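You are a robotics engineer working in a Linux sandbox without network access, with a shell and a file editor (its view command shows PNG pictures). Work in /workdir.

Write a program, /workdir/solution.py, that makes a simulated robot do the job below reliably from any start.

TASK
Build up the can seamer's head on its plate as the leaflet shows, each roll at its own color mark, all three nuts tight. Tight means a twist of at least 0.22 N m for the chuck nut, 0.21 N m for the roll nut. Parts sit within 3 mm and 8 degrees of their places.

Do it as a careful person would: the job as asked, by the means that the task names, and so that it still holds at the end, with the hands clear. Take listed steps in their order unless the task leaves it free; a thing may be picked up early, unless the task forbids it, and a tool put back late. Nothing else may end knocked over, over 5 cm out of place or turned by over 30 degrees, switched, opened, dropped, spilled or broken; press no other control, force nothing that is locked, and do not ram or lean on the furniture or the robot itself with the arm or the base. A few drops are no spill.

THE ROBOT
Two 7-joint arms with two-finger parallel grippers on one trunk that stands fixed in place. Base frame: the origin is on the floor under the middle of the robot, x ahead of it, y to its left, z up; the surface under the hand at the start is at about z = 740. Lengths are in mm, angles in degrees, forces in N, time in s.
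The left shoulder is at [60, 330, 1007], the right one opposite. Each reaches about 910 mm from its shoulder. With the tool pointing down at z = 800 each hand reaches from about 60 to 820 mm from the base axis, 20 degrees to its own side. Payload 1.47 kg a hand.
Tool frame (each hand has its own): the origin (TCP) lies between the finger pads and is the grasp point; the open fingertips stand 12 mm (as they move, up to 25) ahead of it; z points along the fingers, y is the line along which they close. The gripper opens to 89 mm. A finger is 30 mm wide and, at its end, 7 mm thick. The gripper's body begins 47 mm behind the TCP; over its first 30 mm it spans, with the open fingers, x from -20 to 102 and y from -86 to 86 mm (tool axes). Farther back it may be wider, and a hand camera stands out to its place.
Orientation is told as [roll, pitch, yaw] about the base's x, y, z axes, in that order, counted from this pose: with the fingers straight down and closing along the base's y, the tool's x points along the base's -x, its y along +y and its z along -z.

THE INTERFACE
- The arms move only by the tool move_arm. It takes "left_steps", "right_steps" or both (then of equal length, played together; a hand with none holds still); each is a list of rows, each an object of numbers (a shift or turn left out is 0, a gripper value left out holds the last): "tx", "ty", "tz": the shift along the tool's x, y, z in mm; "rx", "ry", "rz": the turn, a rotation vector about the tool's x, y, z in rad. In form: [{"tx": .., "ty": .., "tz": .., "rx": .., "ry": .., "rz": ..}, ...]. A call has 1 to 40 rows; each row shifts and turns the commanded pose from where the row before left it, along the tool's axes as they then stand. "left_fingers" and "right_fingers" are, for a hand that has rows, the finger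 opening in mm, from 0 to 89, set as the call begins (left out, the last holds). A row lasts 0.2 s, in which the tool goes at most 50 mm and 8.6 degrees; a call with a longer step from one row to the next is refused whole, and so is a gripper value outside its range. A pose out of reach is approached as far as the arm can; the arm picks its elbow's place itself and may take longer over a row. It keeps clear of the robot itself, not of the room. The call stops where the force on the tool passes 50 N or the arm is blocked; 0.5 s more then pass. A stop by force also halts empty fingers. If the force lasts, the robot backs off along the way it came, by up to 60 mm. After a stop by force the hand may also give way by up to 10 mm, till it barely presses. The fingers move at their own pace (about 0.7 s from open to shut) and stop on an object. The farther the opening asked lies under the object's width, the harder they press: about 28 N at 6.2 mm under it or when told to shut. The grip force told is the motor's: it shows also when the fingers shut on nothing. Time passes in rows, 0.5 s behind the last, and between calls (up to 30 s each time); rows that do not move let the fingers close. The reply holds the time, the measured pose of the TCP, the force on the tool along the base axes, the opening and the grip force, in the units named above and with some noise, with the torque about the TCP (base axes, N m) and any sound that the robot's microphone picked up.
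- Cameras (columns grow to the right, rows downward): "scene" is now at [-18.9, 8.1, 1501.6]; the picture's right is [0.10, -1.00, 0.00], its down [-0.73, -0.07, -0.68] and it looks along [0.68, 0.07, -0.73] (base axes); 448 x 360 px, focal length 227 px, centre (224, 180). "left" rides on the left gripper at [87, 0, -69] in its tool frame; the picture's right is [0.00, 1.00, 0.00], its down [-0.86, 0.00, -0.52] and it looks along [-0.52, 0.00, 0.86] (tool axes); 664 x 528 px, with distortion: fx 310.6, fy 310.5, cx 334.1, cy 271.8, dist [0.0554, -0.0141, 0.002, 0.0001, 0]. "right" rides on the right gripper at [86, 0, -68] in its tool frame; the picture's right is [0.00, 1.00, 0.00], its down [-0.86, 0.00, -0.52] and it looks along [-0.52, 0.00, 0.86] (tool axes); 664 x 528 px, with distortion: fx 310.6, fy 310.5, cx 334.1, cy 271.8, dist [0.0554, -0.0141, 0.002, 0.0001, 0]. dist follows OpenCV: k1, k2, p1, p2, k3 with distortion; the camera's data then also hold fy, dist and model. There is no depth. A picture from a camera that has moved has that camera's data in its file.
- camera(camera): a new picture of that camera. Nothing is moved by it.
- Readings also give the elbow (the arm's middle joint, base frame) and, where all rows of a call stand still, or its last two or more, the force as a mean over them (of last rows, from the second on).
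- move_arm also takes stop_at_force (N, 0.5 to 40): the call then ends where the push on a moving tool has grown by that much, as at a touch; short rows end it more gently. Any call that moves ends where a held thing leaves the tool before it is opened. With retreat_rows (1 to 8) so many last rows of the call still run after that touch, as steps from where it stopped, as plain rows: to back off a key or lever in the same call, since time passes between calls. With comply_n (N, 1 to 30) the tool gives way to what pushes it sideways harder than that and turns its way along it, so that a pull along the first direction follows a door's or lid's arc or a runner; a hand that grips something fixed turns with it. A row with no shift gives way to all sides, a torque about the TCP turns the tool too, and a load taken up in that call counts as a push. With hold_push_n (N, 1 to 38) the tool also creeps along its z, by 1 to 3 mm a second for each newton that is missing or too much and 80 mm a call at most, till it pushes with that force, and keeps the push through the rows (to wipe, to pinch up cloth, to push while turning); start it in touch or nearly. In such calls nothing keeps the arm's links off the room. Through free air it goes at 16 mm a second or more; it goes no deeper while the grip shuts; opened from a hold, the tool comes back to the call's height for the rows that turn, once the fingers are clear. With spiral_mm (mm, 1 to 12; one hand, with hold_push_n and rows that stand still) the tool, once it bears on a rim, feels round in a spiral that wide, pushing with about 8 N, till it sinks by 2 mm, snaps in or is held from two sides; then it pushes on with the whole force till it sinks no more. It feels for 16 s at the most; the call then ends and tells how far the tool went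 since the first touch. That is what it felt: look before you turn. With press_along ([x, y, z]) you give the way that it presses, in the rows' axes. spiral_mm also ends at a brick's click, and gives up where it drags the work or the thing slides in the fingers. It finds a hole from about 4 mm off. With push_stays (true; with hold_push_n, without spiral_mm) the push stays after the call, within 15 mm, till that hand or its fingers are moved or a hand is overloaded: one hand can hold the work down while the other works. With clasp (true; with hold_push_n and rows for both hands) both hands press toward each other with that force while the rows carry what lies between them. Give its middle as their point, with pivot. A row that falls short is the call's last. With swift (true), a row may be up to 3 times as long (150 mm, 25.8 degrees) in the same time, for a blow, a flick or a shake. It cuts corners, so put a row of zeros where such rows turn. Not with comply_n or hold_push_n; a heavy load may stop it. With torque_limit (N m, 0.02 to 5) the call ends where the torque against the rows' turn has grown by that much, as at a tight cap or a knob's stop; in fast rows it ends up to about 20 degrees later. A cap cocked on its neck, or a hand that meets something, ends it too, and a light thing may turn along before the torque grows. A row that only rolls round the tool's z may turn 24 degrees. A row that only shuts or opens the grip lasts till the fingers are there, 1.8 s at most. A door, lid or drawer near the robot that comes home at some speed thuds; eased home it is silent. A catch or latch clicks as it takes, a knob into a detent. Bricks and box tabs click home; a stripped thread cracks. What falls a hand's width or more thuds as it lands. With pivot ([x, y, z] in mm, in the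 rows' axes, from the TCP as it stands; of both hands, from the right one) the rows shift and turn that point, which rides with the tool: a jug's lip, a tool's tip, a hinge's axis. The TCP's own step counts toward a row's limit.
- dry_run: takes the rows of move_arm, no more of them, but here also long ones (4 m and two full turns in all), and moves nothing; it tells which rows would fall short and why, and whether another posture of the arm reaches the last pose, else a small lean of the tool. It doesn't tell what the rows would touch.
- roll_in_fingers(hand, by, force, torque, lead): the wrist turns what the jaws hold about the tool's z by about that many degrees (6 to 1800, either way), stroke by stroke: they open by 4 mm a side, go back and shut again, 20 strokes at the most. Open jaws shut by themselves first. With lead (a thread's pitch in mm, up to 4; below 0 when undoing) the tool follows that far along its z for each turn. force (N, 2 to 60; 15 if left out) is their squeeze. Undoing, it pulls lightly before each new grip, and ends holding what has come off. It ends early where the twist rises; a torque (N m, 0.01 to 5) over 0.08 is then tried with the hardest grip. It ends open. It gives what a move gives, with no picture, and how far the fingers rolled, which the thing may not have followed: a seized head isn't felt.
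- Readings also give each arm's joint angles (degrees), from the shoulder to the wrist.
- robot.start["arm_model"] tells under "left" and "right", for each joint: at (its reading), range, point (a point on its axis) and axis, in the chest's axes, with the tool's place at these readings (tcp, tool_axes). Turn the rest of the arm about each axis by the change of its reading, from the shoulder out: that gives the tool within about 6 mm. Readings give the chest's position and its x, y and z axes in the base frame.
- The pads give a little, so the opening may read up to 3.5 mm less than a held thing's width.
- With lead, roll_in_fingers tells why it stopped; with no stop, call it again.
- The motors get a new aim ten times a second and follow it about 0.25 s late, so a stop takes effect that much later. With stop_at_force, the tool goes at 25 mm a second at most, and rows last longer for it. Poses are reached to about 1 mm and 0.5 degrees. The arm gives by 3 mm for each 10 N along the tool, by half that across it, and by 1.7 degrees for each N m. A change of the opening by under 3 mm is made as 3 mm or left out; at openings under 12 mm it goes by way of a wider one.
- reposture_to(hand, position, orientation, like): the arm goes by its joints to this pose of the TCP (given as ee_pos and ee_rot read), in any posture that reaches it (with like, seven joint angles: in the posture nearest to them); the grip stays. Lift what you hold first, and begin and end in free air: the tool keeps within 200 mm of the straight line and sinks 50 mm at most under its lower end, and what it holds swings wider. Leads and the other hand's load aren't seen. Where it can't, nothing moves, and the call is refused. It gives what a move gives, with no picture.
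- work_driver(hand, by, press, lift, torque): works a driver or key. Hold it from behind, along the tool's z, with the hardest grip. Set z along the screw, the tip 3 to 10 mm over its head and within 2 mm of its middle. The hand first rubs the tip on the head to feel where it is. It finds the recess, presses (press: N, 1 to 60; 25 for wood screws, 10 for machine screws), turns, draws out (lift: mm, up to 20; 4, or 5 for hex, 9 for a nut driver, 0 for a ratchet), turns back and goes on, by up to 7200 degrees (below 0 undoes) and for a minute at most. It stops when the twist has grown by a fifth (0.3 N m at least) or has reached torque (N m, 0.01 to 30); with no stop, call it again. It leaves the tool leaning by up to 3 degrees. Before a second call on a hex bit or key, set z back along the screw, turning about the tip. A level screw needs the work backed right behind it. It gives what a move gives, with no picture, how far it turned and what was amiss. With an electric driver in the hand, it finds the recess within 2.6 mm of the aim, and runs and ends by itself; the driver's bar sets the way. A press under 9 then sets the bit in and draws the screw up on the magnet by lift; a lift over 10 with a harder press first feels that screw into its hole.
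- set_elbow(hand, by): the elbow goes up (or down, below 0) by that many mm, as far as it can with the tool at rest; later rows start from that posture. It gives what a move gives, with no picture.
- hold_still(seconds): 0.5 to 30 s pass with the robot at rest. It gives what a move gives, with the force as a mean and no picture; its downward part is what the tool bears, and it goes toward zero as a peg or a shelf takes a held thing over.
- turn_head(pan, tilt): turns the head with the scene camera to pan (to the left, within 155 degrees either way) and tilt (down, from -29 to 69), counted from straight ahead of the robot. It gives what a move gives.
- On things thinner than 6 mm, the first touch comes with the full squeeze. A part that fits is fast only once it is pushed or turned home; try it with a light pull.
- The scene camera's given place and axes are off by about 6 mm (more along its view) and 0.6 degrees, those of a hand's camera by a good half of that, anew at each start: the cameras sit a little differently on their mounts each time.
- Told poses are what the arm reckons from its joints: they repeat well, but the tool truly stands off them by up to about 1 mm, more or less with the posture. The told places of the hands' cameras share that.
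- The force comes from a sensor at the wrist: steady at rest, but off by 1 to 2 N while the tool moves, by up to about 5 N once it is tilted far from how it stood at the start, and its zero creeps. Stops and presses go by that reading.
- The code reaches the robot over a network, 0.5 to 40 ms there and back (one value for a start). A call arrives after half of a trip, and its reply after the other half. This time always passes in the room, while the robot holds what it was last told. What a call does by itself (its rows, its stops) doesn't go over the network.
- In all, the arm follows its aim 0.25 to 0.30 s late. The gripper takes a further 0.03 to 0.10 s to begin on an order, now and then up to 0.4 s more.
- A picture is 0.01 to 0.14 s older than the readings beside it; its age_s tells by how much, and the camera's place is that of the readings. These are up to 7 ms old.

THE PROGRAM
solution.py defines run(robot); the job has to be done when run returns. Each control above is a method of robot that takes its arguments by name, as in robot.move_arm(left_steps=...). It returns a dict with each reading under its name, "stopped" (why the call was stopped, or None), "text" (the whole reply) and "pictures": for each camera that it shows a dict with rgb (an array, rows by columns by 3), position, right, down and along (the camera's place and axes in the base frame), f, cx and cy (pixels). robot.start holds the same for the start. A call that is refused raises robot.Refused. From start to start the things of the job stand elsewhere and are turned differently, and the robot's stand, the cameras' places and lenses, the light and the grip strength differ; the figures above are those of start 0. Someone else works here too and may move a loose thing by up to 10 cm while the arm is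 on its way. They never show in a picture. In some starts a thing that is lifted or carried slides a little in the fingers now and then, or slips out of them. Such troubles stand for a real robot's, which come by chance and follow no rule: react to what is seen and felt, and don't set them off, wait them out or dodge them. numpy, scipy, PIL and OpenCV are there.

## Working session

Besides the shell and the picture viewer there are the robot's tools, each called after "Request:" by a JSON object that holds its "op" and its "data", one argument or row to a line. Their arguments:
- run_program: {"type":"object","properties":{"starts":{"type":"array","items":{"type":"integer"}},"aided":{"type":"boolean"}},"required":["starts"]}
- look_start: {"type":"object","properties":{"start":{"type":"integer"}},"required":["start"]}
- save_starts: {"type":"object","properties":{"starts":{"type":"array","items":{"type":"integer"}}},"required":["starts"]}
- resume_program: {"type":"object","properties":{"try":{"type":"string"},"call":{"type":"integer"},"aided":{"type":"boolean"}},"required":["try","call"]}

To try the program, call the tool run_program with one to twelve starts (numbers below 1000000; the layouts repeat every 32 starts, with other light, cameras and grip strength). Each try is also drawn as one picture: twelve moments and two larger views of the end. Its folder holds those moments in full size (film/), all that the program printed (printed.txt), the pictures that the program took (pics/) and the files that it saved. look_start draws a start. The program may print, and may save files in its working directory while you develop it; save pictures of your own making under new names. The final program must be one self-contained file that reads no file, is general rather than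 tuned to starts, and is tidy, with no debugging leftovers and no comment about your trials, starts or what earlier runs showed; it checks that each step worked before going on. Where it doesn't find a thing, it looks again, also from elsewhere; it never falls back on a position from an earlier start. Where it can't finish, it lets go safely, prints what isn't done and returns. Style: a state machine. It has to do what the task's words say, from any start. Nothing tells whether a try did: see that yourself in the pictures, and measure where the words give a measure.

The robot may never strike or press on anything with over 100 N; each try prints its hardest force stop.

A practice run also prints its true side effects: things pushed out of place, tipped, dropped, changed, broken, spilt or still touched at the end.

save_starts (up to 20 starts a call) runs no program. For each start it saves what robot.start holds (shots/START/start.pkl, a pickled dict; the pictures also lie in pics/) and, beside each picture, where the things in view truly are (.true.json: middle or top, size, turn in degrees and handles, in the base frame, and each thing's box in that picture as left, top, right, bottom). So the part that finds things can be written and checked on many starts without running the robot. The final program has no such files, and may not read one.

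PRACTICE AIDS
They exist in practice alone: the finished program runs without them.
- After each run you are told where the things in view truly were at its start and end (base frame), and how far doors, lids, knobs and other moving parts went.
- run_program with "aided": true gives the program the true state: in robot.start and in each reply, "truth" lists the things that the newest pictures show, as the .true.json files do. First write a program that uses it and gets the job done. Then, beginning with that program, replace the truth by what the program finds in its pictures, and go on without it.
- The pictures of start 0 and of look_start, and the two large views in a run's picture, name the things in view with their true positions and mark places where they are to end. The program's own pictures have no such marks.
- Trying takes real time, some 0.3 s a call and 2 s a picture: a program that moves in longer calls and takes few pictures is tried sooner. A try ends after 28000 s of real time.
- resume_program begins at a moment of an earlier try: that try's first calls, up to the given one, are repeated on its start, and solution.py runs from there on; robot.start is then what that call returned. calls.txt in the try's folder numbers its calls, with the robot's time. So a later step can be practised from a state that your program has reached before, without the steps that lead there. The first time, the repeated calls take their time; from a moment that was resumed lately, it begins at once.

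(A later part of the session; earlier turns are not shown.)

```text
left [595.  70. 950.] 35 -8 t 6.3 err [-0.3  0.3  0.2] slack 126 [37.6, 20.1, -11.9, 96.0, -0.5, 57.6, -144.0] [185.0, 248.2, 1264.1]  []
left [586.  74. 950.] 100 0 t 9.0 err [-0.2  0.2 -0.3] slack 106 [42.8, 24.2, -20.8, 89.5, 9.0, 67.9, -85.7] [194.0, 231.9, 1253.9]  []
left [586.  74. 950.] 165 8 t 11.8 err [-0.1  0.2  0.6] slack 140 [52.0, 19.6, -30.8, 99.6, 14.9, 56.6, -24.9] [168.0, 236.2, 1268.0]  []
left [586.  74. 950.] 230 0 t 14.5 err [0.3 0.2 0.1] slack 106 [57.7, 28.4, -40.6, 88.9, 19.4, 69.8, 37.9] [182.0, 201.0, 1246.0]  []
left [586.  74. 950.] 300 0 t 17.5 err [0.5 0.1 0. ] slack 106 [65.8, 33.1, -52.8, 88.2, 27.2, 72.3, 103.2] [174.1, 177.0, 1235.2]  []
left [ 640.  330. 1000.] 320 -10 t 19.8 err [ 0.  -0.2  0. ] slack 125 [50.1, 28.5, -66.3, 93.6, 36.3, 71.1, 117.1] [198.8, 239.0, 1253.9]  []
left [ 480.  250. 1000.] 320 0 t 21.8 err [0.4 0.3 0.2] slack 223 [117.2, 24.4, -115.9, 120.4, 22.9, 72.2, 121.0] [56.1, 218.9, 1282.9]  []
left [ 330.  450. 1020.] 180 0 t 27.6 err [-0.2  0.3 -1.3] slack 309 [127.4, 39.7, -158.4, 140.1, 14.1, 78.0, -14.7] [-16.1, 199.2, 1263.9]  []
right [ 560.  -60. 1020.] 328 -20 t 30.9 err [-0.1  0.4  0.1] slack 168 [76.8, 7.6, -46.9, 107.7, -7.2, 50.6, -141.8] [114.0, -267.2, 1293.0]  []
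right [597.  49. 950.] 325 -8 t 32.6 err [0.  0.1 0.3] slack 67 [60.9, 38.0, -35.7, 75.0, 18.4, 66.5, -153.9] [191.0, -158.1, 1212.0]  []
right [589.  44. 950.] 260 0 t 35.4 err [-0.2  0.1  0.5] slack 47 [61.2, 45.0, -44.7, 65.6, 30.4, 80.5, -94.8] [205.0, -142.9, 1188.0]  []
right [589.  44. 950.] 195 8 t 38.1 err [-0.3 -0.1  0.9] slack 82 [71.6, 41.9, -55.3, 79.2, 39.5, 70.0, -36.4] [170.1, -137.0, 1204.9]  []
right [589.  44. 950.] 130 0 t 40.9 err [0.1 0.  0. ] slack 47 [68.3, 53.0, -63.2, 64.4, 45.7, 86.3, 29.2] [194.9, -117.0, 1164.9]  []
right [589.  44. 950.] 60 0 t 43.9 err [-0.3  0.1  0.7] slack 47 [70.3, 56.9, -70.6, 63.7, 52.3, 89.6, 97.3] [192.9, -106.9, 1153.1]  []
right [ 640. -330. 1000.] 40 -10 t 46.8 err [-0.4  0.   0.8] slack 125 [56.7, 46.8, -87.2, 91.6, 56.6, 83.9, 106.8] [221.9, -178.8, 1206.0]  []
right [ 480. -250. 1000.] 40 0 t 48.8 err [-0.1 -0.4  0.7] slack 223 [97.3, 51.2, -111.7, 117.4, 46.4, 88.2, 102.2] [81.0, -109.0, 1206.2]  []
right [ 330. -450. 1020.] 180 0 t 54.5 err [ 0.1 -0.3 -0.3] slack 309 [121.7, 41.5, -154.2, 139.9, 17.1, 78.9, -17.8] [-4.1, -182.8, 1258.0]  []

start 10: the program ran to its end; ended at 56 s after 35 calls; force stops 0; side effects: none; picture: runs/007_start10/film.png
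truly, at the start (base frame, mm): chuck spacer middle [761.0, 119.0, 749.0], turned 92.0 degrees; seaming chuck middle [634.0, -307.0, 748.0], turned 166.0 degrees; roll arm middle [525.0, 317.0, 770.0], turned 28.0 degrees; bronze bushing middle [499.0, -44.0, 751.0], turned -118.0 degrees; gold seaming roll middle [669.0, -106.0, 748.0], turned -101.0 degrees; thrust collar middle [434.0, 151.0, 744.0], turned -167.0 degrees; roll arm middle [547.0, 93.0, 770.0], turned 19.0 degrees; bronze bushing middle [757.0, -43.0, 751.0], turned 27.0 degrees; blue seaming roll middle [674.0, 419.0, 748.0], turned 112.0 degrees; thrust collar middle [644.0, -19.0, 744.0], turned -172.0 degrees; chuck nut middle [556.0, -94.0, 748.0], turned -61.0 degrees; roll nut middle [565.0, 518.0, 747.0], turned 148.0 degrees; roll nut middle [747.0, -187.0, 747.0], turned 162.0 degrees
truly, at the end (base frame, mm): chuck spacer middle [761.0, 119.0, 749.0], turned 92.0 degrees; seaming chuck middle [634.0, -307.0, 748.0], turned 166.0 degrees; roll arm middle [525.0, 317.0, 770.0], turned 28.0 degrees; bronze bushing middle [499.0, -44.0, 751.0], turned -118.0 degrees; gold seaming roll middle [669.0, -106.0, 748.0], turned -101.0 degrees; thrust collar middle [434.0, 151.0, 744.0], turned -167.0 degrees; roll arm middle [547.0, 93.0, 770.0], turned 19.0 degrees; bronze bushing middle [757.0, -43.0, 751.0], turned 27.0 degrees; blue seaming roll middle [674.0, 419.0, 748.0], turned 112.0 degrees; thrust collar middle [644.0, -19.0, 744.0], turned -172.0 degrees; chuck nut middle [556.0, -94.0, 748.0], turned -61.0 degrees; roll nut middle [747.0, -187.0, 747.0], turned 162.0 degrees
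-20 t 5.0 err [ 0.3  0.1 -0.2] slack 168 [41.2, 5.7, -9.5, 107.0, -13.3, 51.9, -137.8] [125.9, 284.2, 1293.0]  []
left [624. 122. 950.] 35 -8 t 6.5 err [-0.1  0.3 -0.2] slack 120 [31.7, 21.5, -11.7, 94.0, -0.5, 58.4, -144.3] [198.1, 256.9, 1261.0]  []
left [615. 125. 950.] 100 0 t 9.3 err [-0.1  0.4  0.5] slack 100 [36.7, 25.6, -20.8, 87.4, 9.6, 68.8, -86.0] [207.9, 243.1, 1250.0]  []
left [615. 125. 950.] 165 8 t 12.2 err [0.1 0.3 0.4] slack 134 [46.4, 20.9, -31.3, 98.0, 16.0, 57.0, -25.7] [181.0, 242.9, 1265.1]  []
left [615. 125. 950.] 230 0 t 14.9 err [-0.5  0.7  0.5] slack 100 [51.9, 29.8, -41.3, 87.2, 20.5, 70.7, 37.2] [198.0, 210.0, 1242.0]  []
left [615. 125. 950.] 300 0 t 17.9 err [-0.2  0.4  0.2] slack 100 [59.6, 34.7, -53.2, 86.3, 28.3, 73.3, 102.8] [194.0, 185.0, 1230.0]  []
left [ 640.  330. 1000.] 320 -10 t 20.1 err [-0.6  0.5  0.4] slack 125 [49.6, 27.8, -65.2, 93.6, 34.9, 70.7, 117.6] [197.0, 242.1, 1256.0]  []
left [ 480.  250. 1000.] 320 0 t 22.1 err [-0.3  0.3  0.1] slack 223 [117.0, 24.8, -115.9, 120.5, 23.4, 72.4, 120.4] [55.8, 218.1, 1282.9]  []
left [ 330.  450. 1020.] 180 0 t 27.9 err [-0.2 -0.2 -0.7] slack 309 [126.9, 39.9, -158.0, 140.0, 14.4, 78.1, -15.0] [-15.0, 197.9, 1262.9]  []
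right [ 560.  -60. 1020.] 328 -20 t 31.3 err [-0.2  0.  -0.6] slack 168 [81.6, 8.4, -52.2, 107.7, -5.7, 50.5, -142.7] [112.0, -262.0, 1292.0]  []
right [589.  73. 950.] 325 -8 t 33.1 err [-0.6 -0.1 -0.2] slack 59 [62.7, 40.3, -36.8, 71.8, 20.0, 68.2, -154.5] [190.0, -147.1, 1202.9]  []
right [589.  73. 950.] 260 0 t 35.9 err [ 0.1  0.3 -0.2] slack 30 [60.0, 50.3, -45.5, 56.5, 33.3, 84.3, -93.9] [217.0, -133.0, 1166.0]  []
right [589.  73. 950.] 195 8 t 38.7 err [-0.  -0.6  0.2] slack 65 [70.9, 46.4, -55.8, 72.6, 42.4, 73.0, -36.2] [177.2, -125.0, 1188.1]  []
right [589.  73. 950.] 130 0 t 41.5 err [ 0.5 -0.4 -0.2] slack 30 [65.0, 56.1, -60.8, 55.5, 46.2, 88.9, 31.6] [210.2, -115.8, 1148.9]  []
right [589.  73. 950.] 60 0 t 44.5 err [-0.2 -0.1 -0.5] slack 30 [66.9, 60.1, -69.6, 54.7, 54.2, 92.4, 99.4] [208.1, -106.9, 1137.0]  []
right [ 640. -330. 1000.] 40 -10 t 47.7 err [-0.1 -0.4  0.1] slack 125 [56.3, 46.6, -86.6, 91.2, 56.1, 84.0, 106.8] [223.1, -180.1, 1205.9]  []
right [ 480. -250. 1000.] 40 0 t 49.7 err [-0.1 -0.6  0.3] slack 223 [97.3, 51.4, -111.8, 117.6, 46.7, 88.2, 101.8] [80.8, -108.9, 1205.1]  []
right [ 330. -450. 1020.] 180 0 t 55.5 err [-0.4 -0.6 -0.6] slack 309 [121.6, 41.3, -154.4, 139.8, 17.1, 79.1, -18.1] [-2.9, -183.9, 1258.0]  []

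start 11: the program ran to its end; ended at 55 s after 35 calls; force stops 0; side effects: none; picture: runs/007_start11/film.png
truly, at the start (base frame, mm): chuck spacer middle [491.0, 142.0, 749.0], turned 42.0 degrees; seaming chuck middle [635.0, -28.0, 748.0], turned -27.0 degrees; roll arm middle [795.0, 403.0, 770.0], turned -111.0 degrees; bronze bushing middle [515.0, 276.0, 751.0], turned 28.0 degrees; gold seaming roll middle [766.0, -126.0, 748.0], turned -109.0 degrees; thrust collar middle [609.0, 399.0, 744.0], turned 153.0 degrees; roll arm middle [728.0, -26.0, 770.0], turned 172.0 degrees; bronze bushing middle [521.0, -12.0, 751.0], turned -137.0 degrees; blue seaming roll middle [716.0, 308.0, 748.0], turned 15.0 degrees; thrust collar middle [610.0, -126.0, 744.0], turned 20.0 degrees; chuck nut middle [506.0, -126.0, 748.0], turned -20.0 degrees; roll nut middle [605.0, 537.0, 747.0], turned -15.0 degrees; roll nut middle [688.0, -214.0, 747.0], turned 80.0 degrees
truly, at the end (base frame, mm): chuck spacer middle [491.0, 142.0, 749.0], turned 42.0 degrees; seaming chuck middle [635.0, -28.0, 748.0], turned -27.0 degrees; roll arm middle [795.0, 403.0, 770.0], turned -111.0 degrees; bronze bushing middle [515.0, 276.0, 751.0], turned 28.0 degrees; gold seaming roll middle [766.0, -126.0, 748.0], turned -109.0 degrees; thrust collar middle [609.0, 399.0, 744.0], turned 153.0 degrees; roll arm middle [728.0, -26.0, 770.0], turned 172.0 degrees; bronze bushing middle [521.0, -12.0, 751.0], turned -137.0 degrees; blue seaming roll middle [716.0, 308.0, 748.0], turned 15.0 degrees; thrust collar middle [610.0, -126.0, 744.0], turned 20.0 degrees; chuck nut middle [506.0, -126.0, 748.0], turned -20.0 degrees; roll nut middle [605.0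, 537.0, 747.0], turned -15.0 degrees; roll nut middle [688.0, -214.0, 747.0], turned 80.0 degrees
] 32 -20 t 5.1 err [-0.2  0.  -0.6] slack 168 [62.2, 6.3, -31.3, 107.5, -10.7, 51.1, -139.4] [119.9, 275.1, 1292.9]  []
left [624. 122. 950.] 35 -8 t 6.7 err [0.2 0.5 0. ] slack 120 [49.6, 24.6, -33.5, 93.7, 10.0, 59.0, -150.7] [187.1, 225.9, 1255.0]  []
left [615. 125. 950.] 100 0 t 9.4 err [0.  0.1 0.1] slack 100 [52.4, 30.2, -42.0, 87.0, 21.0, 70.7, -92.8] [198.0, 208.0, 1241.0]  []
left [615. 125. 950.] 165 8 t 12.2 err [0.  0.2 0.3] slack 134 [64.7, 28.5, -55.1, 97.0, 30.1, 61.1, -34.5] [170.1, 198.2, 1250.0]  []
left [615. 125. 950.] 230 0 t 14.9 err [ 0.2  0.1 -0.3] slack 100 [64.8, 40.5, -63.2, 85.3, 36.4, 76.9, 28.6] [190.9, 161.9, 1213.9]  []
left [615. 125. 950.] 300 0 t 17.9 err [-0.5 -0.2 -0.1] slack 100 [69.2, 48.2, -74.2, 84.8, 46.4, 81.9, 93.4] [188.1, 135.1, 1191.9]  []
left [ 640.  330. 1000.] 320 -10 t 20.0 err [-0.4  0.4 -0.3] slack 125 [56.2, 43.4, -83.7, 91.7, 52.7, 81.3, 108.5] [218.0, 188.0, 1215.9]  []
left [ 480.  250. 1000.] 320 0 t 22.0 err [-1.   0.6  0.1] slack 223 [100.3, 46.9, -111.5, 118.5, 43.1, 84.6, 104.9] [72.1, 123.9, 1221.1]  []
left [ 330.  450. 1020.] 180 0 t 27.7 err [-0.7 -0.7 -1.2] slack 309 [125.6, 40.5, -156.8, 140.1, 15.0, 78.3, -15.4] [-12.0, 193.1, 1260.9]  []
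right [ 560.  -60. 1020.] 328 -20 t 31.1 err [0.5 0.1 0.7] slack 168 [55.5, 6.0, -24.4, 107.2, -11.5, 51.5, -138.7] [121.9, -278.1, 1293.1]  []
right [589.  73. 950.] 325 -8 t 32.8 err [-0.2  0.5  0. ] slack 59 [51.4, 36.2, -18.5, 72.8, 6.9, 65.7, -148.1] [206.0, -174.2, 1213.9]  []
right [589.  73. 950.] 260 0 t 35.6 err [-0.1  0.   0.5] slack 30 [51.8, 45.3, -26.9, 57.8, 18.9, 80.7, -88.3] [228.1, -155.1, 1180.1]  []
right [589.  73. 950.] 195 8 t 38.3 err [-0.2 -0.3  0.8] slack 65 [61.7, 39.4, -38.1, 73.6, 28.3, 67.9, -29.8] [192.1, -152.9, 1206.9]  []
right [589.  73. 950.] 130 0 t 41.1 err [ 0.1 -0.6  0.3] slack 30 [60.6, 50.7, -46.9, 56.5, 34.5, 84.7, 35.5] [216.0, -131.9, 1164.9]  []
right [589.  73. 950.] 60 0 t 44.0 err [-0.3  0.   0.1] slack 30 [64.0, 54.1, -56.5, 56.2, 42.5, 87.3, 102.6] [211.1, -121.0, 1154.9]  []
right [ 640. -330. 1000.] 40 -10 t 47.2 err [-0.4 -0.5  0.2] slack 125 [54.9, 36.6, -77.1, 92.8, 45.7, 76.2, 111.8] [208.2, -209.0, 1235.0]  []
right [ 480. -250. 1000.] 40 0 t 49.1 err [-0.6 -0.3 -0.1] slack 223 [105.6, 38.0, -111.5, 119.3, 35.8, 78.9, 110.6] [62.2, -158.2, 1249.8]  []
right [ 330. -450. 1020.] 180 0 t 54.9 err [-0.3 -0.4 -1.2] slack 309 [127.0, 39.8, -158.1, 140.1, 14.4, 78.1, -14.7] [-14.9, -198.1, 1263.2]  []

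start 12: the program ran to its end; ended at 55 s after 35 calls; force stops 0; side effects: none; picture: runs/007_start12/film.png
truly, at the start (base frame, mm): chuck spacer middle [608.0, 326.0, 749.0], turned 136.0 degrees; seaming chuck middle [477.0, 150.0, 748.0], turned 71.0 degrees; roll arm middle [464.0, 420.0, 770.0], turned 56.0 degrees; bronze bushing middle [759.0, 27.0, 751.0], turned 100.0 degrees; gold seaming roll middle [659.0, -59.0, 748.0], turned -133.0 degrees; thrust collar middle [766.0, 191.0, 744.0], turned 20.0 degrees; roll arm middle [779.0, -330.0, 770.0], turned -151.0 degrees; bronze bushing middle [423.0, -45.0, 751.0], turned -75.0 degrees; blue seaming roll middle [708.0, 259.0, 748.0], turned 89.0 degrees; thrust collar middle [481.0, 18.0, 744.0], turned 175.0 degrees; chuck nut middle [544.0, -197.0, 748.0], turned -20.0 degrees; roll nut middle [679.0, 429.0, 747.0], turned 172.0 degrees; roll nut middle [643.0, -175.0, 747.0], turned -75.0 degrees
truly, at the end (base frame, mm): chuck spacer middle [608.0, 326.0, 749.0], turned 136.0 degrees; seaming chuck middle [477.0, 150.0, 748.0], turned 71.0 degrees; roll arm middle [464.0, 420.0, 770.0], turned 56.0 degrees; bronze bushing middle [759.0, 27.0, 751.0], turned 100.0 degrees; gold seaming roll middle [659.0, -59.0, 748.0], turned -133.0 degrees; thrust collar middle [766.0, 191.0, 744.0], turned 20.0 degrees; roll arm middle [779.0, -330.0, 770.0], turned -151.0 degrees; bronze bushing middle [423.0, -45.0, 751.0], turned -75.0 degrees; blue seaming roll middle [708.0, 259.0, 748.0], turned 89.0 degrees; thrust collar middle [481.0, 18.0, 744.0], turned 175.0 degrees; chuck nut middle [544.0, -197.0, 748.0], turned -20.0 degrees; roll nut middle [679.0, 429.0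, 747.0], turned 172.0 degrees; roll nut middle [643.0, -175.0, 747.0], turned -75.0 degrees
-20 t 4.9 err [ 0.3  0.3 -0.1] slack 168 [58.2, 6.1, -27.4, 107.4, -10.8, 51.2, -139.5] [121.1, 276.9, 1293.1]  []
left [630. 128. 950.] 35 -8 t 6.7 err [ 0.1 -0.4 -0.4] slack 116 [46.1, 24.6, -30.4, 92.9, 9.2, 58.9, -150.1] [192.0, 231.2, 1255.0]  []
left [621. 131. 950.] 100 0 t 9.5 err [ 0.3  0.6 -0.2] slack 96 [48.8, 30.1, -38.6, 85.9, 19.6, 70.7, -92.0] [204.7, 213.9, 1239.9]  []
left [621. 131. 950.] 165 8 t 12.2 err [ 0.4 -0.3 -0.1] slack 131 [59.7, 27.2, -49.8, 96.1, 27.1, 60.4, -32.3] [177.2, 209.1, 1251.9]  []
left [621. 131. 950.] 230 0 t 15.0 err [ 0.4 -0.   0. ] slack 96 [62.0, 39.2, -60.0, 84.6, 34.3, 76.0, 29.8] [197.0, 170.0, 1216.9]  []
left [621. 131. 950.] 300 0 t 17.9 err [ 0.7 -0.3  0. ] slack 96 [67.0, 46.9, -71.7, 83.8, 44.6, 80.9, 94.5] [193.9, 141.9, 1195.0]  []
left [ 640.  330. 1000.] 320 -10 t 20.1 err [ 0.4  0.1 -0.3] slack 125 [55.8, 41.5, -81.7, 91.8, 50.7, 79.8, 109.5] [215.0, 193.8, 1221.1]  []
left [ 480.  250. 1000.] 320 0 t 22.1 err [-0.2 -0.2 -0.4] slack 223 [101.4, 44.0, -110.9, 118.4, 40.9, 83.0, 106.7] [70.0, 134.0, 1231.1]  []
left [ 330.  450. 1020.] 180 0 t 27.9 err [ 0.1 -0.1 -1. ] slack 309 [127.4, 39.8, -158.3, 140.1, 14.2, 78.0, -14.4] [-16.0, 199.1, 1263.1]  []
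right [ 560.  -60. 1020.] 328 -20 t 31.2 err [ 0.1  0.3 -0.9] slack 168 [82.4, 8.9, -53.2, 107.4, -5.1, 50.8, -143.0] [111.9, -260.1, 1292.0]  []
right [588.  74. 950.] 325 -8 t 33.0 err [-0.2 -0.2 -0.6] slack 59 [62.9, 40.2, -36.9, 72.1, 20.1, 67.9, -154.9] [189.1, -147.0, 1204.1]  []
right [588.  74. 950.] 260 0 t 35.7 err [ 0.4 -0.2  0.2] slack 30 [59.6, 50.2, -44.7, 56.3, 32.9, 84.4, -93.7] [218.0, -134.1, 1165.9]  []
right [588.  74. 950.] 195 8 t 38.5 err [ 0.  -0.3  0.1] slack 65 [70.7, 45.8, -54.9, 72.9, 41.7, 72.4, -35.9] [176.9, -126.0, 1188.9]  []
right [588.  74. 950.] 130 0 t 41.3 err [ 0.2 -0.4 -0.4] slack 30 [65.9, 56.5, -62.3, 56.2, 47.6, 89.0, 31.0] [208.0, -114.0, 1149.1]  []
right [588.  74. 950.] 60 0 t 44.2 err [ 0.  -0.1 -0.3] slack 30 [67.0, 59.6, -68.8, 55.2, 53.7, 91.9, 99.4] [207.0, -107.9, 1139.0]  []
right [ 640. -330. 1000.] 40 -10 t 47.4 err [-0.1 -0.3 -0.5] slack 125 [56.5, 47.4, -87.4, 91.3, 57.1, 84.5, 106.7] [224.0, -177.9, 1203.1]  []
right [ 480. -250. 1000.] 40 0 t 49.4 err [-0.1 -0.6  0.2] slack 223 [97.5, 51.2, -111.7, 117.7, 46.5, 88.0, 102.1] [80.1, -109.0, 1206.0]  []
right [ 330. -450. 1020.] 180 0 t 55.1 err [-0.1  0.3 -1.3] slack 309 [121.7, 41.2, -154.2, 139.7, 17.0, 79.2, -17.5] [-3.1, -184.1, 1259.0]  []

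start 13: the program ran to its end; ended at 55 s after 35 calls; force stops 0; side effects: none; picture: runs/007_start13/film.png
truly, at the start (base frame, mm): chuck spacer middle [568.0, 174.0, 749.0], turned -44.0 degrees; seaming chuck middle [464.0, 129.0, 748.0], turned -21.0 degrees; roll arm middle [663.0, 428.0, 770.0], turned -173.0 degrees; bronze bushing middle [651.0, 170.0, 751.0], turned 144.0 degrees; gold seaming roll middle [797.0, -186.0, 748.0], turned -52.0 degrees; thrust collar middle [555.0, 236.0, 744.0], turned 68.0 degrees; roll arm middle [462.0, -45.0, 770.0], turned -162.0 degrees; bronze bushing middle [618.0, -118.0, 751.0], turned 15.0 degrees; blue seaming roll middle [674.0, 301.0, 748.0], turned -61.0 degrees; thrust collar middle [466.0, -175.0, 744.0], turned -103.0 degrees; chuck nut middle [586.0, -266.0, 748.0], turned -98.0 degrees; roll nut middle [484.0, 347.0, 747.0], turned 15.0 degrees; roll nut middle [673.0, -164.0, 747.0], turned 69.0 degrees
truly, at the end (base frame, mm): chuck spacer middle [568.0, 174.0, 749.0], turned -44.0 degrees; seaming chuck middle [464.0, 129.0, 748.0], turned -21.0 degrees; roll arm middle [663.0, 428.0, 770.0], turned -173.0 degrees; bronze bushing middle [651.0, 170.0, 751.0], turned 144.0 degrees; gold seaming roll middle [797.0, -186.0, 748.0], turned -52.0 degrees; thrust collar middle [555.0, 236.0, 744.0], turned 68.0 degrees; roll arm middle [462.0, -45.0, 770.0], turned -162.0 degrees; bronze bushing middle [618.0, -118.0, 751.0], turned 15.0 degrees; blue seaming roll middle [674.0, 301.0, 748.0], turned -61.0 degrees; thrust collar middle [466.0, -175.0, 744.0], turned -103.0 degrees; chuck nut middle [586.0, -266.0, 748.0], turned -98.0 degrees; roll nut middle [484.0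, 347.0, 747.0], turned 15.0 degrees; roll nut middle [673.0, -164.0, 747.0], turned 69.0 degrees
0. 1020.] 32 -20 t 5.1 err [ 0.3 -0.6 -0.5] slack 168 [58.5, 6.2, -27.5, 107.3, -11.1, 51.3, -138.9] [120.8, 276.0, 1292.9]  []
left [620.  14. 950.] 35 -8 t 6.7 err [-0.7 -0.1  0.6] slack 81 [49.7, 31.9, -25.2, 80.9, 9.5, 63.2, -149.7] [202.9, 196.1, 1231.1]  []
left [611.  19. 950.] 100 0 t 9.4 err [-0.3  0.1  0.8] slack 61 [51.8, 37.6, -33.7, 72.7, 20.4, 75.4, -90.9] [215.0, 180.0, 1211.9]  []
left [611.  19. 950.] 165 8 t 12.2 err [0.4 0.1 0. ] slack 95 [62.1, 34.1, -44.9, 84.9, 29.1, 64.3, -32.0] [184.0, 175.0, 1229.1]  []
left [611.  19. 950.] 230 0 t 15.0 err [ 0.3 -0.9  0.3] slack 61 [62.6, 45.7, -54.8, 70.7, 36.2, 80.9, 31.9] [204.0, 145.0, 1190.1]  []
left [611.  19. 950.] 300 0 t 17.9 err [0.4 0.  0.2] slack 61 [66.1, 50.3, -64.1, 70.3, 44.2, 84.3, 98.2] [199.9, 128.8, 1176.0]  []
left [ 640.  330. 1000.] 320 -10 t 20.5 err [ 0.5 -0.1  0.2] slack 125 [55.8, 40.7, -81.1, 92.0, 49.9, 79.2, 109.8] [214.0, 195.9, 1223.8]  []
left [ 480.  250. 1000.] 320 0 t 22.4 err [-0.4  0.3 -0.1] slack 223 [102.4, 43.1, -111.3, 118.9, 40.3, 82.1, 107.0] [67.9, 138.2, 1234.1]  []
left [ 330.  450. 1020.] 180 0 t 28.2 err [-0.2  0.3 -1.1] slack 309 [127.6, 39.6, -158.5, 140.1, 14.0, 78.0, -14.2] [-16.0, 200.0, 1263.8]  []
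right [ 560.  -60. 1020.] 328 -20 t 31.6 err [-0.3  0.3  0. ] slack 168 [80.4, 8.2, -50.8, 107.6, -6.4, 50.7, -142.2] [113.0, -262.9, 1292.0]  []
right [620.  -6. 950.] 325 -8 t 33.1 err [-0.1  0.3  0. ] slack 77 [60.0, 36.8, -40.5, 78.9, 20.7, 65.6, -155.7] [193.0, -167.0, 1218.0]  []
right [611. -11. 950.] 260 0 t 35.9 err [0.5 0.1 0.1] slack 57 [60.1, 44.2, -49.6, 69.9, 32.8, 79.7, -96.4] [208.1, -151.8, 1193.0]  []
right [611. -11. 950.] 195 8 t 38.6 err [ 0.1 -0.4  0.2] slack 92 [70.8, 42.4, -60.5, 82.5, 42.2, 70.1, -38.0] [174.1, -140.0, 1206.0]  []
right [611. -11. 950.] 130 0 t 41.4 err [ 0.4 -0.2  0.5] slack 57 [67.2, 52.8, -67.4, 68.9, 47.4, 85.8, 27.4] [199.8, -122.2, 1168.0]  []
right [611. -11. 950.] 60 0 t 44.4 err [-0.   0.2  0.2] slack 57 [69.3, 58.1, -76.1, 68.5, 55.6, 90.0, 94.5] [197.9, -109.0, 1150.9]  []
right [ 640. -330. 1000.] 40 -10 t 47.1 err [ 0.3  0.1 -0.2] slack 125 [56.7, 50.0, -89.7, 91.1, 59.6, 86.3, 105.6] [227.0, -170.9, 1195.0]  []
right [ 480. -250. 1000.] 40 0 t 49.1 err [ 0.4 -0.3  0.1] slack 223 [95.8, 54.3, -112.2, 117.3, 48.9, 90.2, 100.3] [85.0, -99.9, 1194.0]  []
right [ 330. -450. 1020.] 180 0 t 54.8 err [ 0.7  0.4 -1.3] slack 309 [119.0, 41.9, -152.3, 139.6, 18.6, 79.7, -19.2] [2.9, -177.1, 1256.0]  []
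```

```bash
cd /workdir; ls runs; cat runs/*_start6/printed.txt runs/*_start12/printed.txt | cut -c1-220
```

```text
002_start1
003_start0
004_start0
005_start0
006_start0
007_start1
007_start10
007_start11
007_start12
007_start13
007_start2
007_start4
007_start6
007_start7
007_start8
[685. -86.]
right [ 330. -450. 1020.] 320 0 t 10.0 err [ 0.8  0.  -0.3] slack 309 [-7.2, -37.4, -13.0, 140.1, -7.9, 76.7, -131.6] [-78.1, -324.8, 1270.7]  []
left [ 560.   60. 1020.] 32 -20 t 11.8 err [0.6 0.5 0.3] slack 168 [23.4, 5.6, 9.1, 107.0, -16.0, 52.2, -136.2] [130.1, 291.1, 1294.0]  []
left [614. -38. 950.] 35 -8 t 13.7 err [ 0.4 -0.   0.2] slack 59 [27.3, 35.6, 11.7, 72.5, -12.8, 66.4, -137.7] [244.1, 223.1, 1215.0]  []
left [614. -38. 950.] 100 0 t 16.5 err [ 0.3 -0.1 -0.5] slack 30 [31.7, 43.0, 3.3, 58.1, -2.1, 78.9, -79.0] [261.1, 202.0, 1185.8]  []
left [614. -38. 950.] 165 8 t 19.3 err [-0.1  0.2 -0.2] slack 65 [38.7, 34.3, -8.3, 74.5, 7.8, 64.1, -19.6] [227.0, 206.0, 1220.2]  []
left [614. -38. 950.] 230 0 t 22.2 err [0.4 0.4 0.2] slack 30 [43.5, 44.1, -18.2, 57.7, 12.7, 79.8, 44.3] [245.1, 176.8, 1183.1]  []
left [614. -38. 950.] 300 0 t 25.2 err [ 0.7  0.2 -0.5] slack 30 [48.7, 45.7, -28.3, 57.5, 20.0, 80.8, 111.3] [238.1, 164.9, 1178.0]  []
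left [ 640.  330. 1000.] 320 -10 t 28.3 err [0.2 0.6 0.2] slack 125 [39.6, 21.4, -50.5, 94.0, 25.9, 67.3, 122.8] [191.9, 273.2, 1267.9]  []
left [ 480.  250. 1000.] 320 0 t 30.3 err [0.5 0.6 0.4] slack 223 [57.6, -12.8, -43.3, 121.1, -9.4, 68.6, 147.8] [74.9, 373.0, 1300.8]  []
left [ 330.  450. 1020.] 180 0 t 36.7 err [ 20.3 -33.6  -7.6] slack 309 [53.9, -59.8, -46.3, 137.0, -39.1, 92.7, 60.9] [-48.0, 542.2, 1185.9] stopped in row 23 (left hand): the arm was blocked (forearm on something outsi
1]
chest axes: [[1.0, 0.0, -0.0003], [0.0, 1.0, 0.0011], [0.0003, -0.0011, 1.0]]
head pan, tilt: [-9.0, 47.5]
hardest press of base, trunk or arm so far: 79 N
stops so far: 1
stopped in row 23 (left hand): the arm was blocked (forearm on something outside); the commanded pose is now the measured one
right [ 560.  -60. 1020.] 328 -20 t 38.1 err [-2.294e+02 -3.899e+02 -2.000e-01] slack 168 [-7.1, -37.4, -13.0, 140.1, -8.0, 76.7, -131.6] [-78.0, -325.3, 1270.9] stopped in row 1 (left hand): the arm was blocked; the com
g, up to 52 N
chest position: [0.1, 0.0, 1007.1]
chest axes: [[1.0, 0.0, 0.0], [0.0, 1.0, 0.0], [0.0, 0.0, 1.0]]
head pan, tilt: [-9.0, 47.5]
hardest press of base, trunk or arm so far: 79 N
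stops so far: 2
stopped in row 1 (left hand): the arm was blocked; the commanded pose is now the measured one
right [666. -93. 950.] 325 -8 t 41.7 err [ 0.6 -0.1 -0.1] slack 73 [19.5, 32.2, 4.6, 77.2, -7.9, 64.7, -139.9] [248.1, -259.0, 1226.9]  []
right [657. -97. 950.] 260 0 t 44.6 err [0.7 0.  0. ] slack 53 [23.7, 36.2, -3.5, 69.2, 2.0, 74.7, -81.0] [258.1, -247.1, 1213.0]  []
right [657. -97. 950.] 195 8 t 47.4 err [ 0.6 -0.5  0. ] slack 88 [30.0, 29.1, -12.4, 83.0, 9.8, 61.1, -21.0] [228.0, -245.9, 1238.1]  []
right [657. -97. 950.] 130 0 t 50.2 err [ 0.6 -0.5  0. ] slack 53 [36.9, 38.3, -24.5, 68.8, 15.2, 76.1, 42.1] [248.2, -216.1, 1207.1]  []
right [657. -97. 950.] 60 0 t 53.3 err [ 0.8 -0.5 -0.1] slack 53 [44.1, 41.1, -36.9, 68.5, 23.8, 77.8, 107.9] [243.3, -196.0, 1199.9]  []
right [ 640. -330. 1000.] 40 -10 t 55.5 err [ 0.4 -1.1 -0.4] slack 125 [40.9, 21.8, -52.1, 94.3, 26.8, 67.2, 122.5] [192.0, -269.9, 1267.0]  []
right [ 480. -250. 1000.] 40 0 t 57.6 err [ 0.5 -0.1  0.3] slack 223 [59.8, -13.2, -45.2, 121.0, -10.1, 68.7, 148.3] [77.0, -375.0, 1301.0]  []
right [ 330. -450. 1020.] 180 0 t 63.4 err [ 0.4 -0.2 -0.9] slack 309 [54.1, -68.2, -46.4, 136.0, -43.1, 100.2, 47.6] [-60.9, -562.1, 1150.0]  []
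[649. 121.]
right [ 330. -450. 1020.] 320 0 t 2.8 err [-0.5 -0.1  0.1] slack 309 [39.2, -55.6, -42.2, 137.6, -33.8, 89.9, -103.7] [-88.1, -496.0, 1204.9]  []
left [ 560.   60. 1020.] 32 -20 t 4.9 err [ 0.3  0.3 -0.1] slack 168 [58.2, 6.1, -27.4, 107.4, -10.8, 51.2, -139.5] [121.1, 276.9, 1293.1]  []
left [630. 128. 950.] 35 -8 t 6.7 err [ 0.1 -0.4 -0.4] slack 116 [46.1, 24.6, -30.4, 92.9, 9.2, 58.9, -150.1] [192.0, 231.2, 1255.0]  []
left [621. 131. 950.] 100 0 t 9.5 err [ 0.3  0.6 -0.2] slack 96 [48.8, 30.1, -38.6, 85.9, 19.6, 70.7, -92.0] [204.7, 213.9, 1239.9]  []
left [621. 131. 950.] 165 8 t 12.2 err [ 0.4 -0.3 -0.1] slack 131 [59.7, 27.2, -49.8, 96.1, 27.1, 60.4, -32.3] [177.2, 209.1, 1251.9]  []
left [621. 131. 950.] 230 0 t 15.0 err [ 0.4 -0.   0. ] slack 96 [62.0, 39.2, -60.0, 84.6, 34.3, 76.0, 29.8] [197.0, 170.0, 1216.9]  []
left [621. 131. 950.] 300 0 t 17.9 err [ 0.7 -0.3  0. ] slack 96 [67.0, 46.9, -71.7, 83.8, 44.6, 80.9, 94.5] [193.9, 141.9, 1195.0]  []
left [ 640.  330. 1000.] 320 -10 t 20.1 err [ 0.4  0.1 -0.3] slack 125 [55.8, 41.5, -81.7, 91.8, 50.7, 79.8, 109.5] [215.0, 193.8, 1221.1]  []
left [ 480.  250. 1000.] 320 0 t 22.1 err [-0.2 -0.2 -0.4] slack 223 [101.4, 44.0, -110.9, 118.4, 40.9, 83.0, 106.7] [70.0, 134.0, 1231.1]  []
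left [ 330.  450. 1020.] 180 0 t 27.9 err [ 0.1 -0.1 -1. ] slack 309 [127.4, 39.8, -158.3, 140.1, 14.2, 78.0, -14.4] [-16.0, 199.1, 1263.1]  []
right [ 560.  -60. 1020.] 328 -20 t 31.2 err [ 0.1  0.3 -0.9] slack 168 [82.4, 8.9, -53.2, 107.4, -5.1, 50.8, -143.0] [111.9, -260.1, 1292.0]  []
right [588.  74. 950.] 325 -8 t 33.0 err [-0.2 -0.2 -0.6] slack 59 [62.9, 40.2, -36.9, 72.1, 20.1, 67.9, -154.9] [189.1, -147.0, 1204.1]  []
right [588.  74. 950.] 260 0 t 35.7 err [ 0.4 -0.2  0.2] slack 30 [59.6, 50.2, -44.7, 56.3, 32.9, 84.4, -93.7] [218.0, -134.1, 1165.9]  []
right [588.  74. 950.] 195 8 t 38.5 err [ 0.  -0.3  0.1] slack 65 [70.7, 45.8, -54.9, 72.9, 41.7, 72.4, -35.9] [176.9, -126.0, 1188.9]  []
right [588.  74. 950.] 130 0 t 41.3 err [ 0.2 -0.4 -0.4] slack 30 [65.9, 56.5, -62.3, 56.2, 47.6, 89.0, 31.0] [208.0, -114.0, 1149.1]  []
right [588.  74. 950.] 60 0 t 44.2 err [ 0.  -0.1 -0.3] slack 30 [67.0, 59.6, -68.8, 55.2, 53.7, 91.9, 99.4] [207.0, -107.9, 1139.0]  []
right [ 640. -330. 1000.] 40 -10 t 47.4 err [-0.1 -0.3 -0.5] slack 125 [56.5, 47.4, -87.4, 91.3, 57.1, 84.5, 106.7] [224.0, -177.9, 1203.1]  []
right [ 480. -250. 1000.] 40 0 t 49.4 err [-0.1 -0.6  0.2] slack 223 [97.5, 51.2, -111.7, 117.7, 46.5, 88.0, 102.1] [80.1, -109.0, 1206.0]  []
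right [ 330. -450. 1020.] 180 0 t 55.1 err [-0.1  0.3 -1.3] slack 309 [121.7, 41.2, -154.2, 139.7, 17.0, 79.2, -17.5] [-3.1, -184.1, 1259.0]  []
```

```bash
cd /workdir; ls; ls runs dev; cat solution.py; cat dev/geo.py
```

```text
dev
montage.py
pics
runs
shots
solution.py
start0
dev:
base.py
crops.py
fitparts.py
fitplate.py
geo.py
hand.py
off.py
plate.pkl
tile.py
tri.py
where.py

runs:
002_start1
003_start0
004_start0
005_start0
006_start0
007_start1
007_start10
007_start11
007_start12
007_start13
007_start2
007_start4
007_start6
007_start7
007_start8
import numpy as np, cv2, json, time
from scipy.spatial.transform import Rotation as Rot
R0=np.diag([-1.,1,-1])
def rpy(r,p,y): return Rot.from_euler('xyz',[r,p,y],degrees=True).as_matrix()@R0
SH={'left':np.array([60,330,1007.]),'right':np.array([60,-330,1007.])}
class Rig:
    def __init__(s,robot):
        s.r=robot; s.last=robot.start; s.aim={}; s.log=open('log.jsonl','w')
        for h in SH: s.sync(h)
    def sync(s,h): s.aim[h]=(np.array(s.last[h+'_ee_pos'],float),rpy(*s.last[h+'_ee_rot']))
    def head(s,h,p): d=p-SH[h]; return np.degrees(np.arctan2(d[1],d[0]))
    def go(s,h,p,psi,tilt):
        p=np.array(p,float); p0,Ra=s.aim[h]; e=Rot.from_matrix(Ra@R0).as_euler('xyz',degrees=True)
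        j=s.last[h+'_joint angles'][6]; guess=180+j if h=='left' else 180-j
        psi0=e[2]-s.head(h,p0); psi0=guess+(psi0-guess+180)%360-180
        n=int(max(1,np.linalg.norm(p-p0)/40,np.hypot(abs(psi-psi0)+abs(s.head(h,p)-s.head(h,p0)),tilt-e[1])/7.5))+1
        rows=[];pa=p0
        for t in np.arange(1,n+1)/n:
            q=p0+(p-p0)*t; R=rpy(0,e[1]+(tilt-e[1])*t,psi0+(psi-psi0)*t+s.head(h,q))
            rows.append(dict(zip(['tx','ty','tz','rx','ry','rz'],map(float,[*(Ra.T@(q-pa)),*Rot.from_matrix(Ra.T@R).as_rotvec()])))); pa,Ra=q,R
        rows+=[{'tx':0}]*2
        for i in range(0,len(rows),40): s.last=s.r.move_arm(**{h+'_steps':rows[i:i+40]})
        s.aim[h]=(pa,Ra); l=s.last; err=np.array(l[h+'_ee_pos'])-p
        c=p-247*Ra[:,2]; v=SH[h]-c; ax=v@Ra[:,2]; slack=648.9-np.hypot(ax,np.sqrt(v@v-ax*ax)-76)
        print(h,p.round(),psi,tilt,'t',l['clock'],'err',err.round(1),'slack %.0f'%slack,l[h+'_joint angles'],l[h+'_elbow'],l['stopped'] or '',[k for k in l if 'short' in k])
        if np.linalg.norm(err)>2: s.sync(h); print(l['text'][-300:])
    def pic(s,h):
        r=s.r.camera(camera=h); s.log.write(json.dumps({'h':h,'pos':s.last[h+'_ee_pos'],'rot':s.last[h+'_ee_rot'],'w':s.last[h+'_gripper_width'],'truth':r.get('truth')})+'\n'); s.log.flush()
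def rough(d):
    X,Y=np.meshgrid(np.arange(400,860,3.),np.arange(-300,400,3.),indexing='ij')
    q=(np.stack([X,Y,X*0+784],-1)-d['position'])@np.array([d['right'],d['down'],d['along']]).T
    uv=(q[...,:2]/q[...,2:]*d['f']+[d['cx'],d['cy']]).astype(np.float32); im=cv2.remap(d['rgb'],uv[...,0],uv[...,1],1).astype(float)
    g=np.median(im.reshape(-1,3),0)
    c=cv2.blur(((im[...,1]<im[...,0]*1.12)&(im.sum(-1)<g.sum()*.95)).astype(np.float32),(60,38)); a,b=np.unravel_index(c.argmax(),c.shape)
    return np.array([X[a,b]-6,Y[a,b]-5])
def run(robot):
    g=Rig(robot); C=rough(robot.start['pictures']['scene']); print(C)
    g.go('right',[330,-450,1020],320,0)
    for h,sg in(('left',1),('right',-1)):
        P=lambda a: a if sg>0 else 360-a
        g.go(h,[560,60*sg,1020],P(32),-20); g.pic(h)
        d=C-SH[h][:2]; D=np.linalg.norm(d); d/=D
        for psi,back,tilt in[(35,20,-8),(100,30,0),(165,30,8),(230,30,0),(300,30,0)]:
            r=min(D-back,665); g.go(h,[*(SH[h][:2]+d*r),950],P(psi),tilt); g.pic(h)
        g.go(h,[640,330*sg,1000],P(320),-10); g.pic(h)
        g.go(h,[480,250*sg,1000],P(320),0); g.pic(h)
        g.go(h,[330,450*sg,1020],P(180),0)
import numpy as np, cv2, json
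from scipy.spatial.transform import Rotation as Rot
class View:
    def __init__(s,d,rgb,fix=None):
        s.rgb=rgb; s.d=d
        R=np.array([d['right'],d['down'],d['along']],float).T
        u,_,vt=np.linalg.svd(R); s.R0=u@vt; s.p0=np.array(d['position'],float)
        s.fx=d['f']; s.fy=d.get('fy',d['f']); s.cx=d['cx']; s.cy=d['cy']; s.k=np.array(d.get('dist',np.zeros(5)),float)
        s.set(np.zeros(6) if fix is None else fix)
    def set(s,fix):
        s.R=s.R0@Rot.from_rotvec(fix[3:6]).as_matrix(); s.p=s.p0+s.R0@fix[:3]
    def project(s,P):
        q=(np.asarray(P,float)-s.p)@s.R
        x=q[...,0]/q[...,2]; y=q[...,1]/q[...,2]; r2=x*x+y*y; k=s.k
        a=1+k[0]*r2+k[1]*r2*r2+k[4]*r2**3
        return np.stack([s.cx+s.fx*(x*a+2*k[2]*x*y+k[3]*(r2+2*x*x)), s.cy+s.fy*(y*a+k[2]*(r2+2*y*y)+2*k[3]*x*y)],-1)
    def ray(s,uv):
        K=np.array([[s.fx,0,s.cx],[0,s.fy,s.cy],[0,0,1]])
        n=cv2.undistortPoints(np.array(uv,float).reshape(-1,1,2),K,s.k).reshape(-1,2)
        d=np.c_[n,np.ones(len(n))]@s.R.T
        return d/np.linalg.norm(d,axis=1)[:,None]
    def on_z(s,uv,z):
        d=s.ray(uv); return s.p+d*((z-s.p[2])/d[:,2])[:,None]
def load(f,fix=None):
    f=f.replace('.png','')
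    return View(json.load(open(f+'.json')),cv2.imread(f+'.png')[:,:,::-1].copy(),fix)
def upright(v,C,half,n):
    """virtual camera at the same place looking at C, z up; returns image and mm/px"""
    C=np.array(C,float); a=C-v.p; D=np.linalg.norm(a); a/=D
    r=np.cross(a,[0,0,1.]); 
    if np.linalg.norm(r)<0.15: r=-v.R[:,0]-a*(a@-v.R[:,0])
    r/=np.linalg.norm(r); dn=np.cross(a,r)
    t=np.linspace(-half,half,n)
    P=C+t[None,:,None]*r+t[:,None,None]*dn
    uv=v.project(P).astype(np.float32)
    return cv2.remap(v.rgb,uv[...,0],uv[...,1],cv2.INTER_CUBIC)
```

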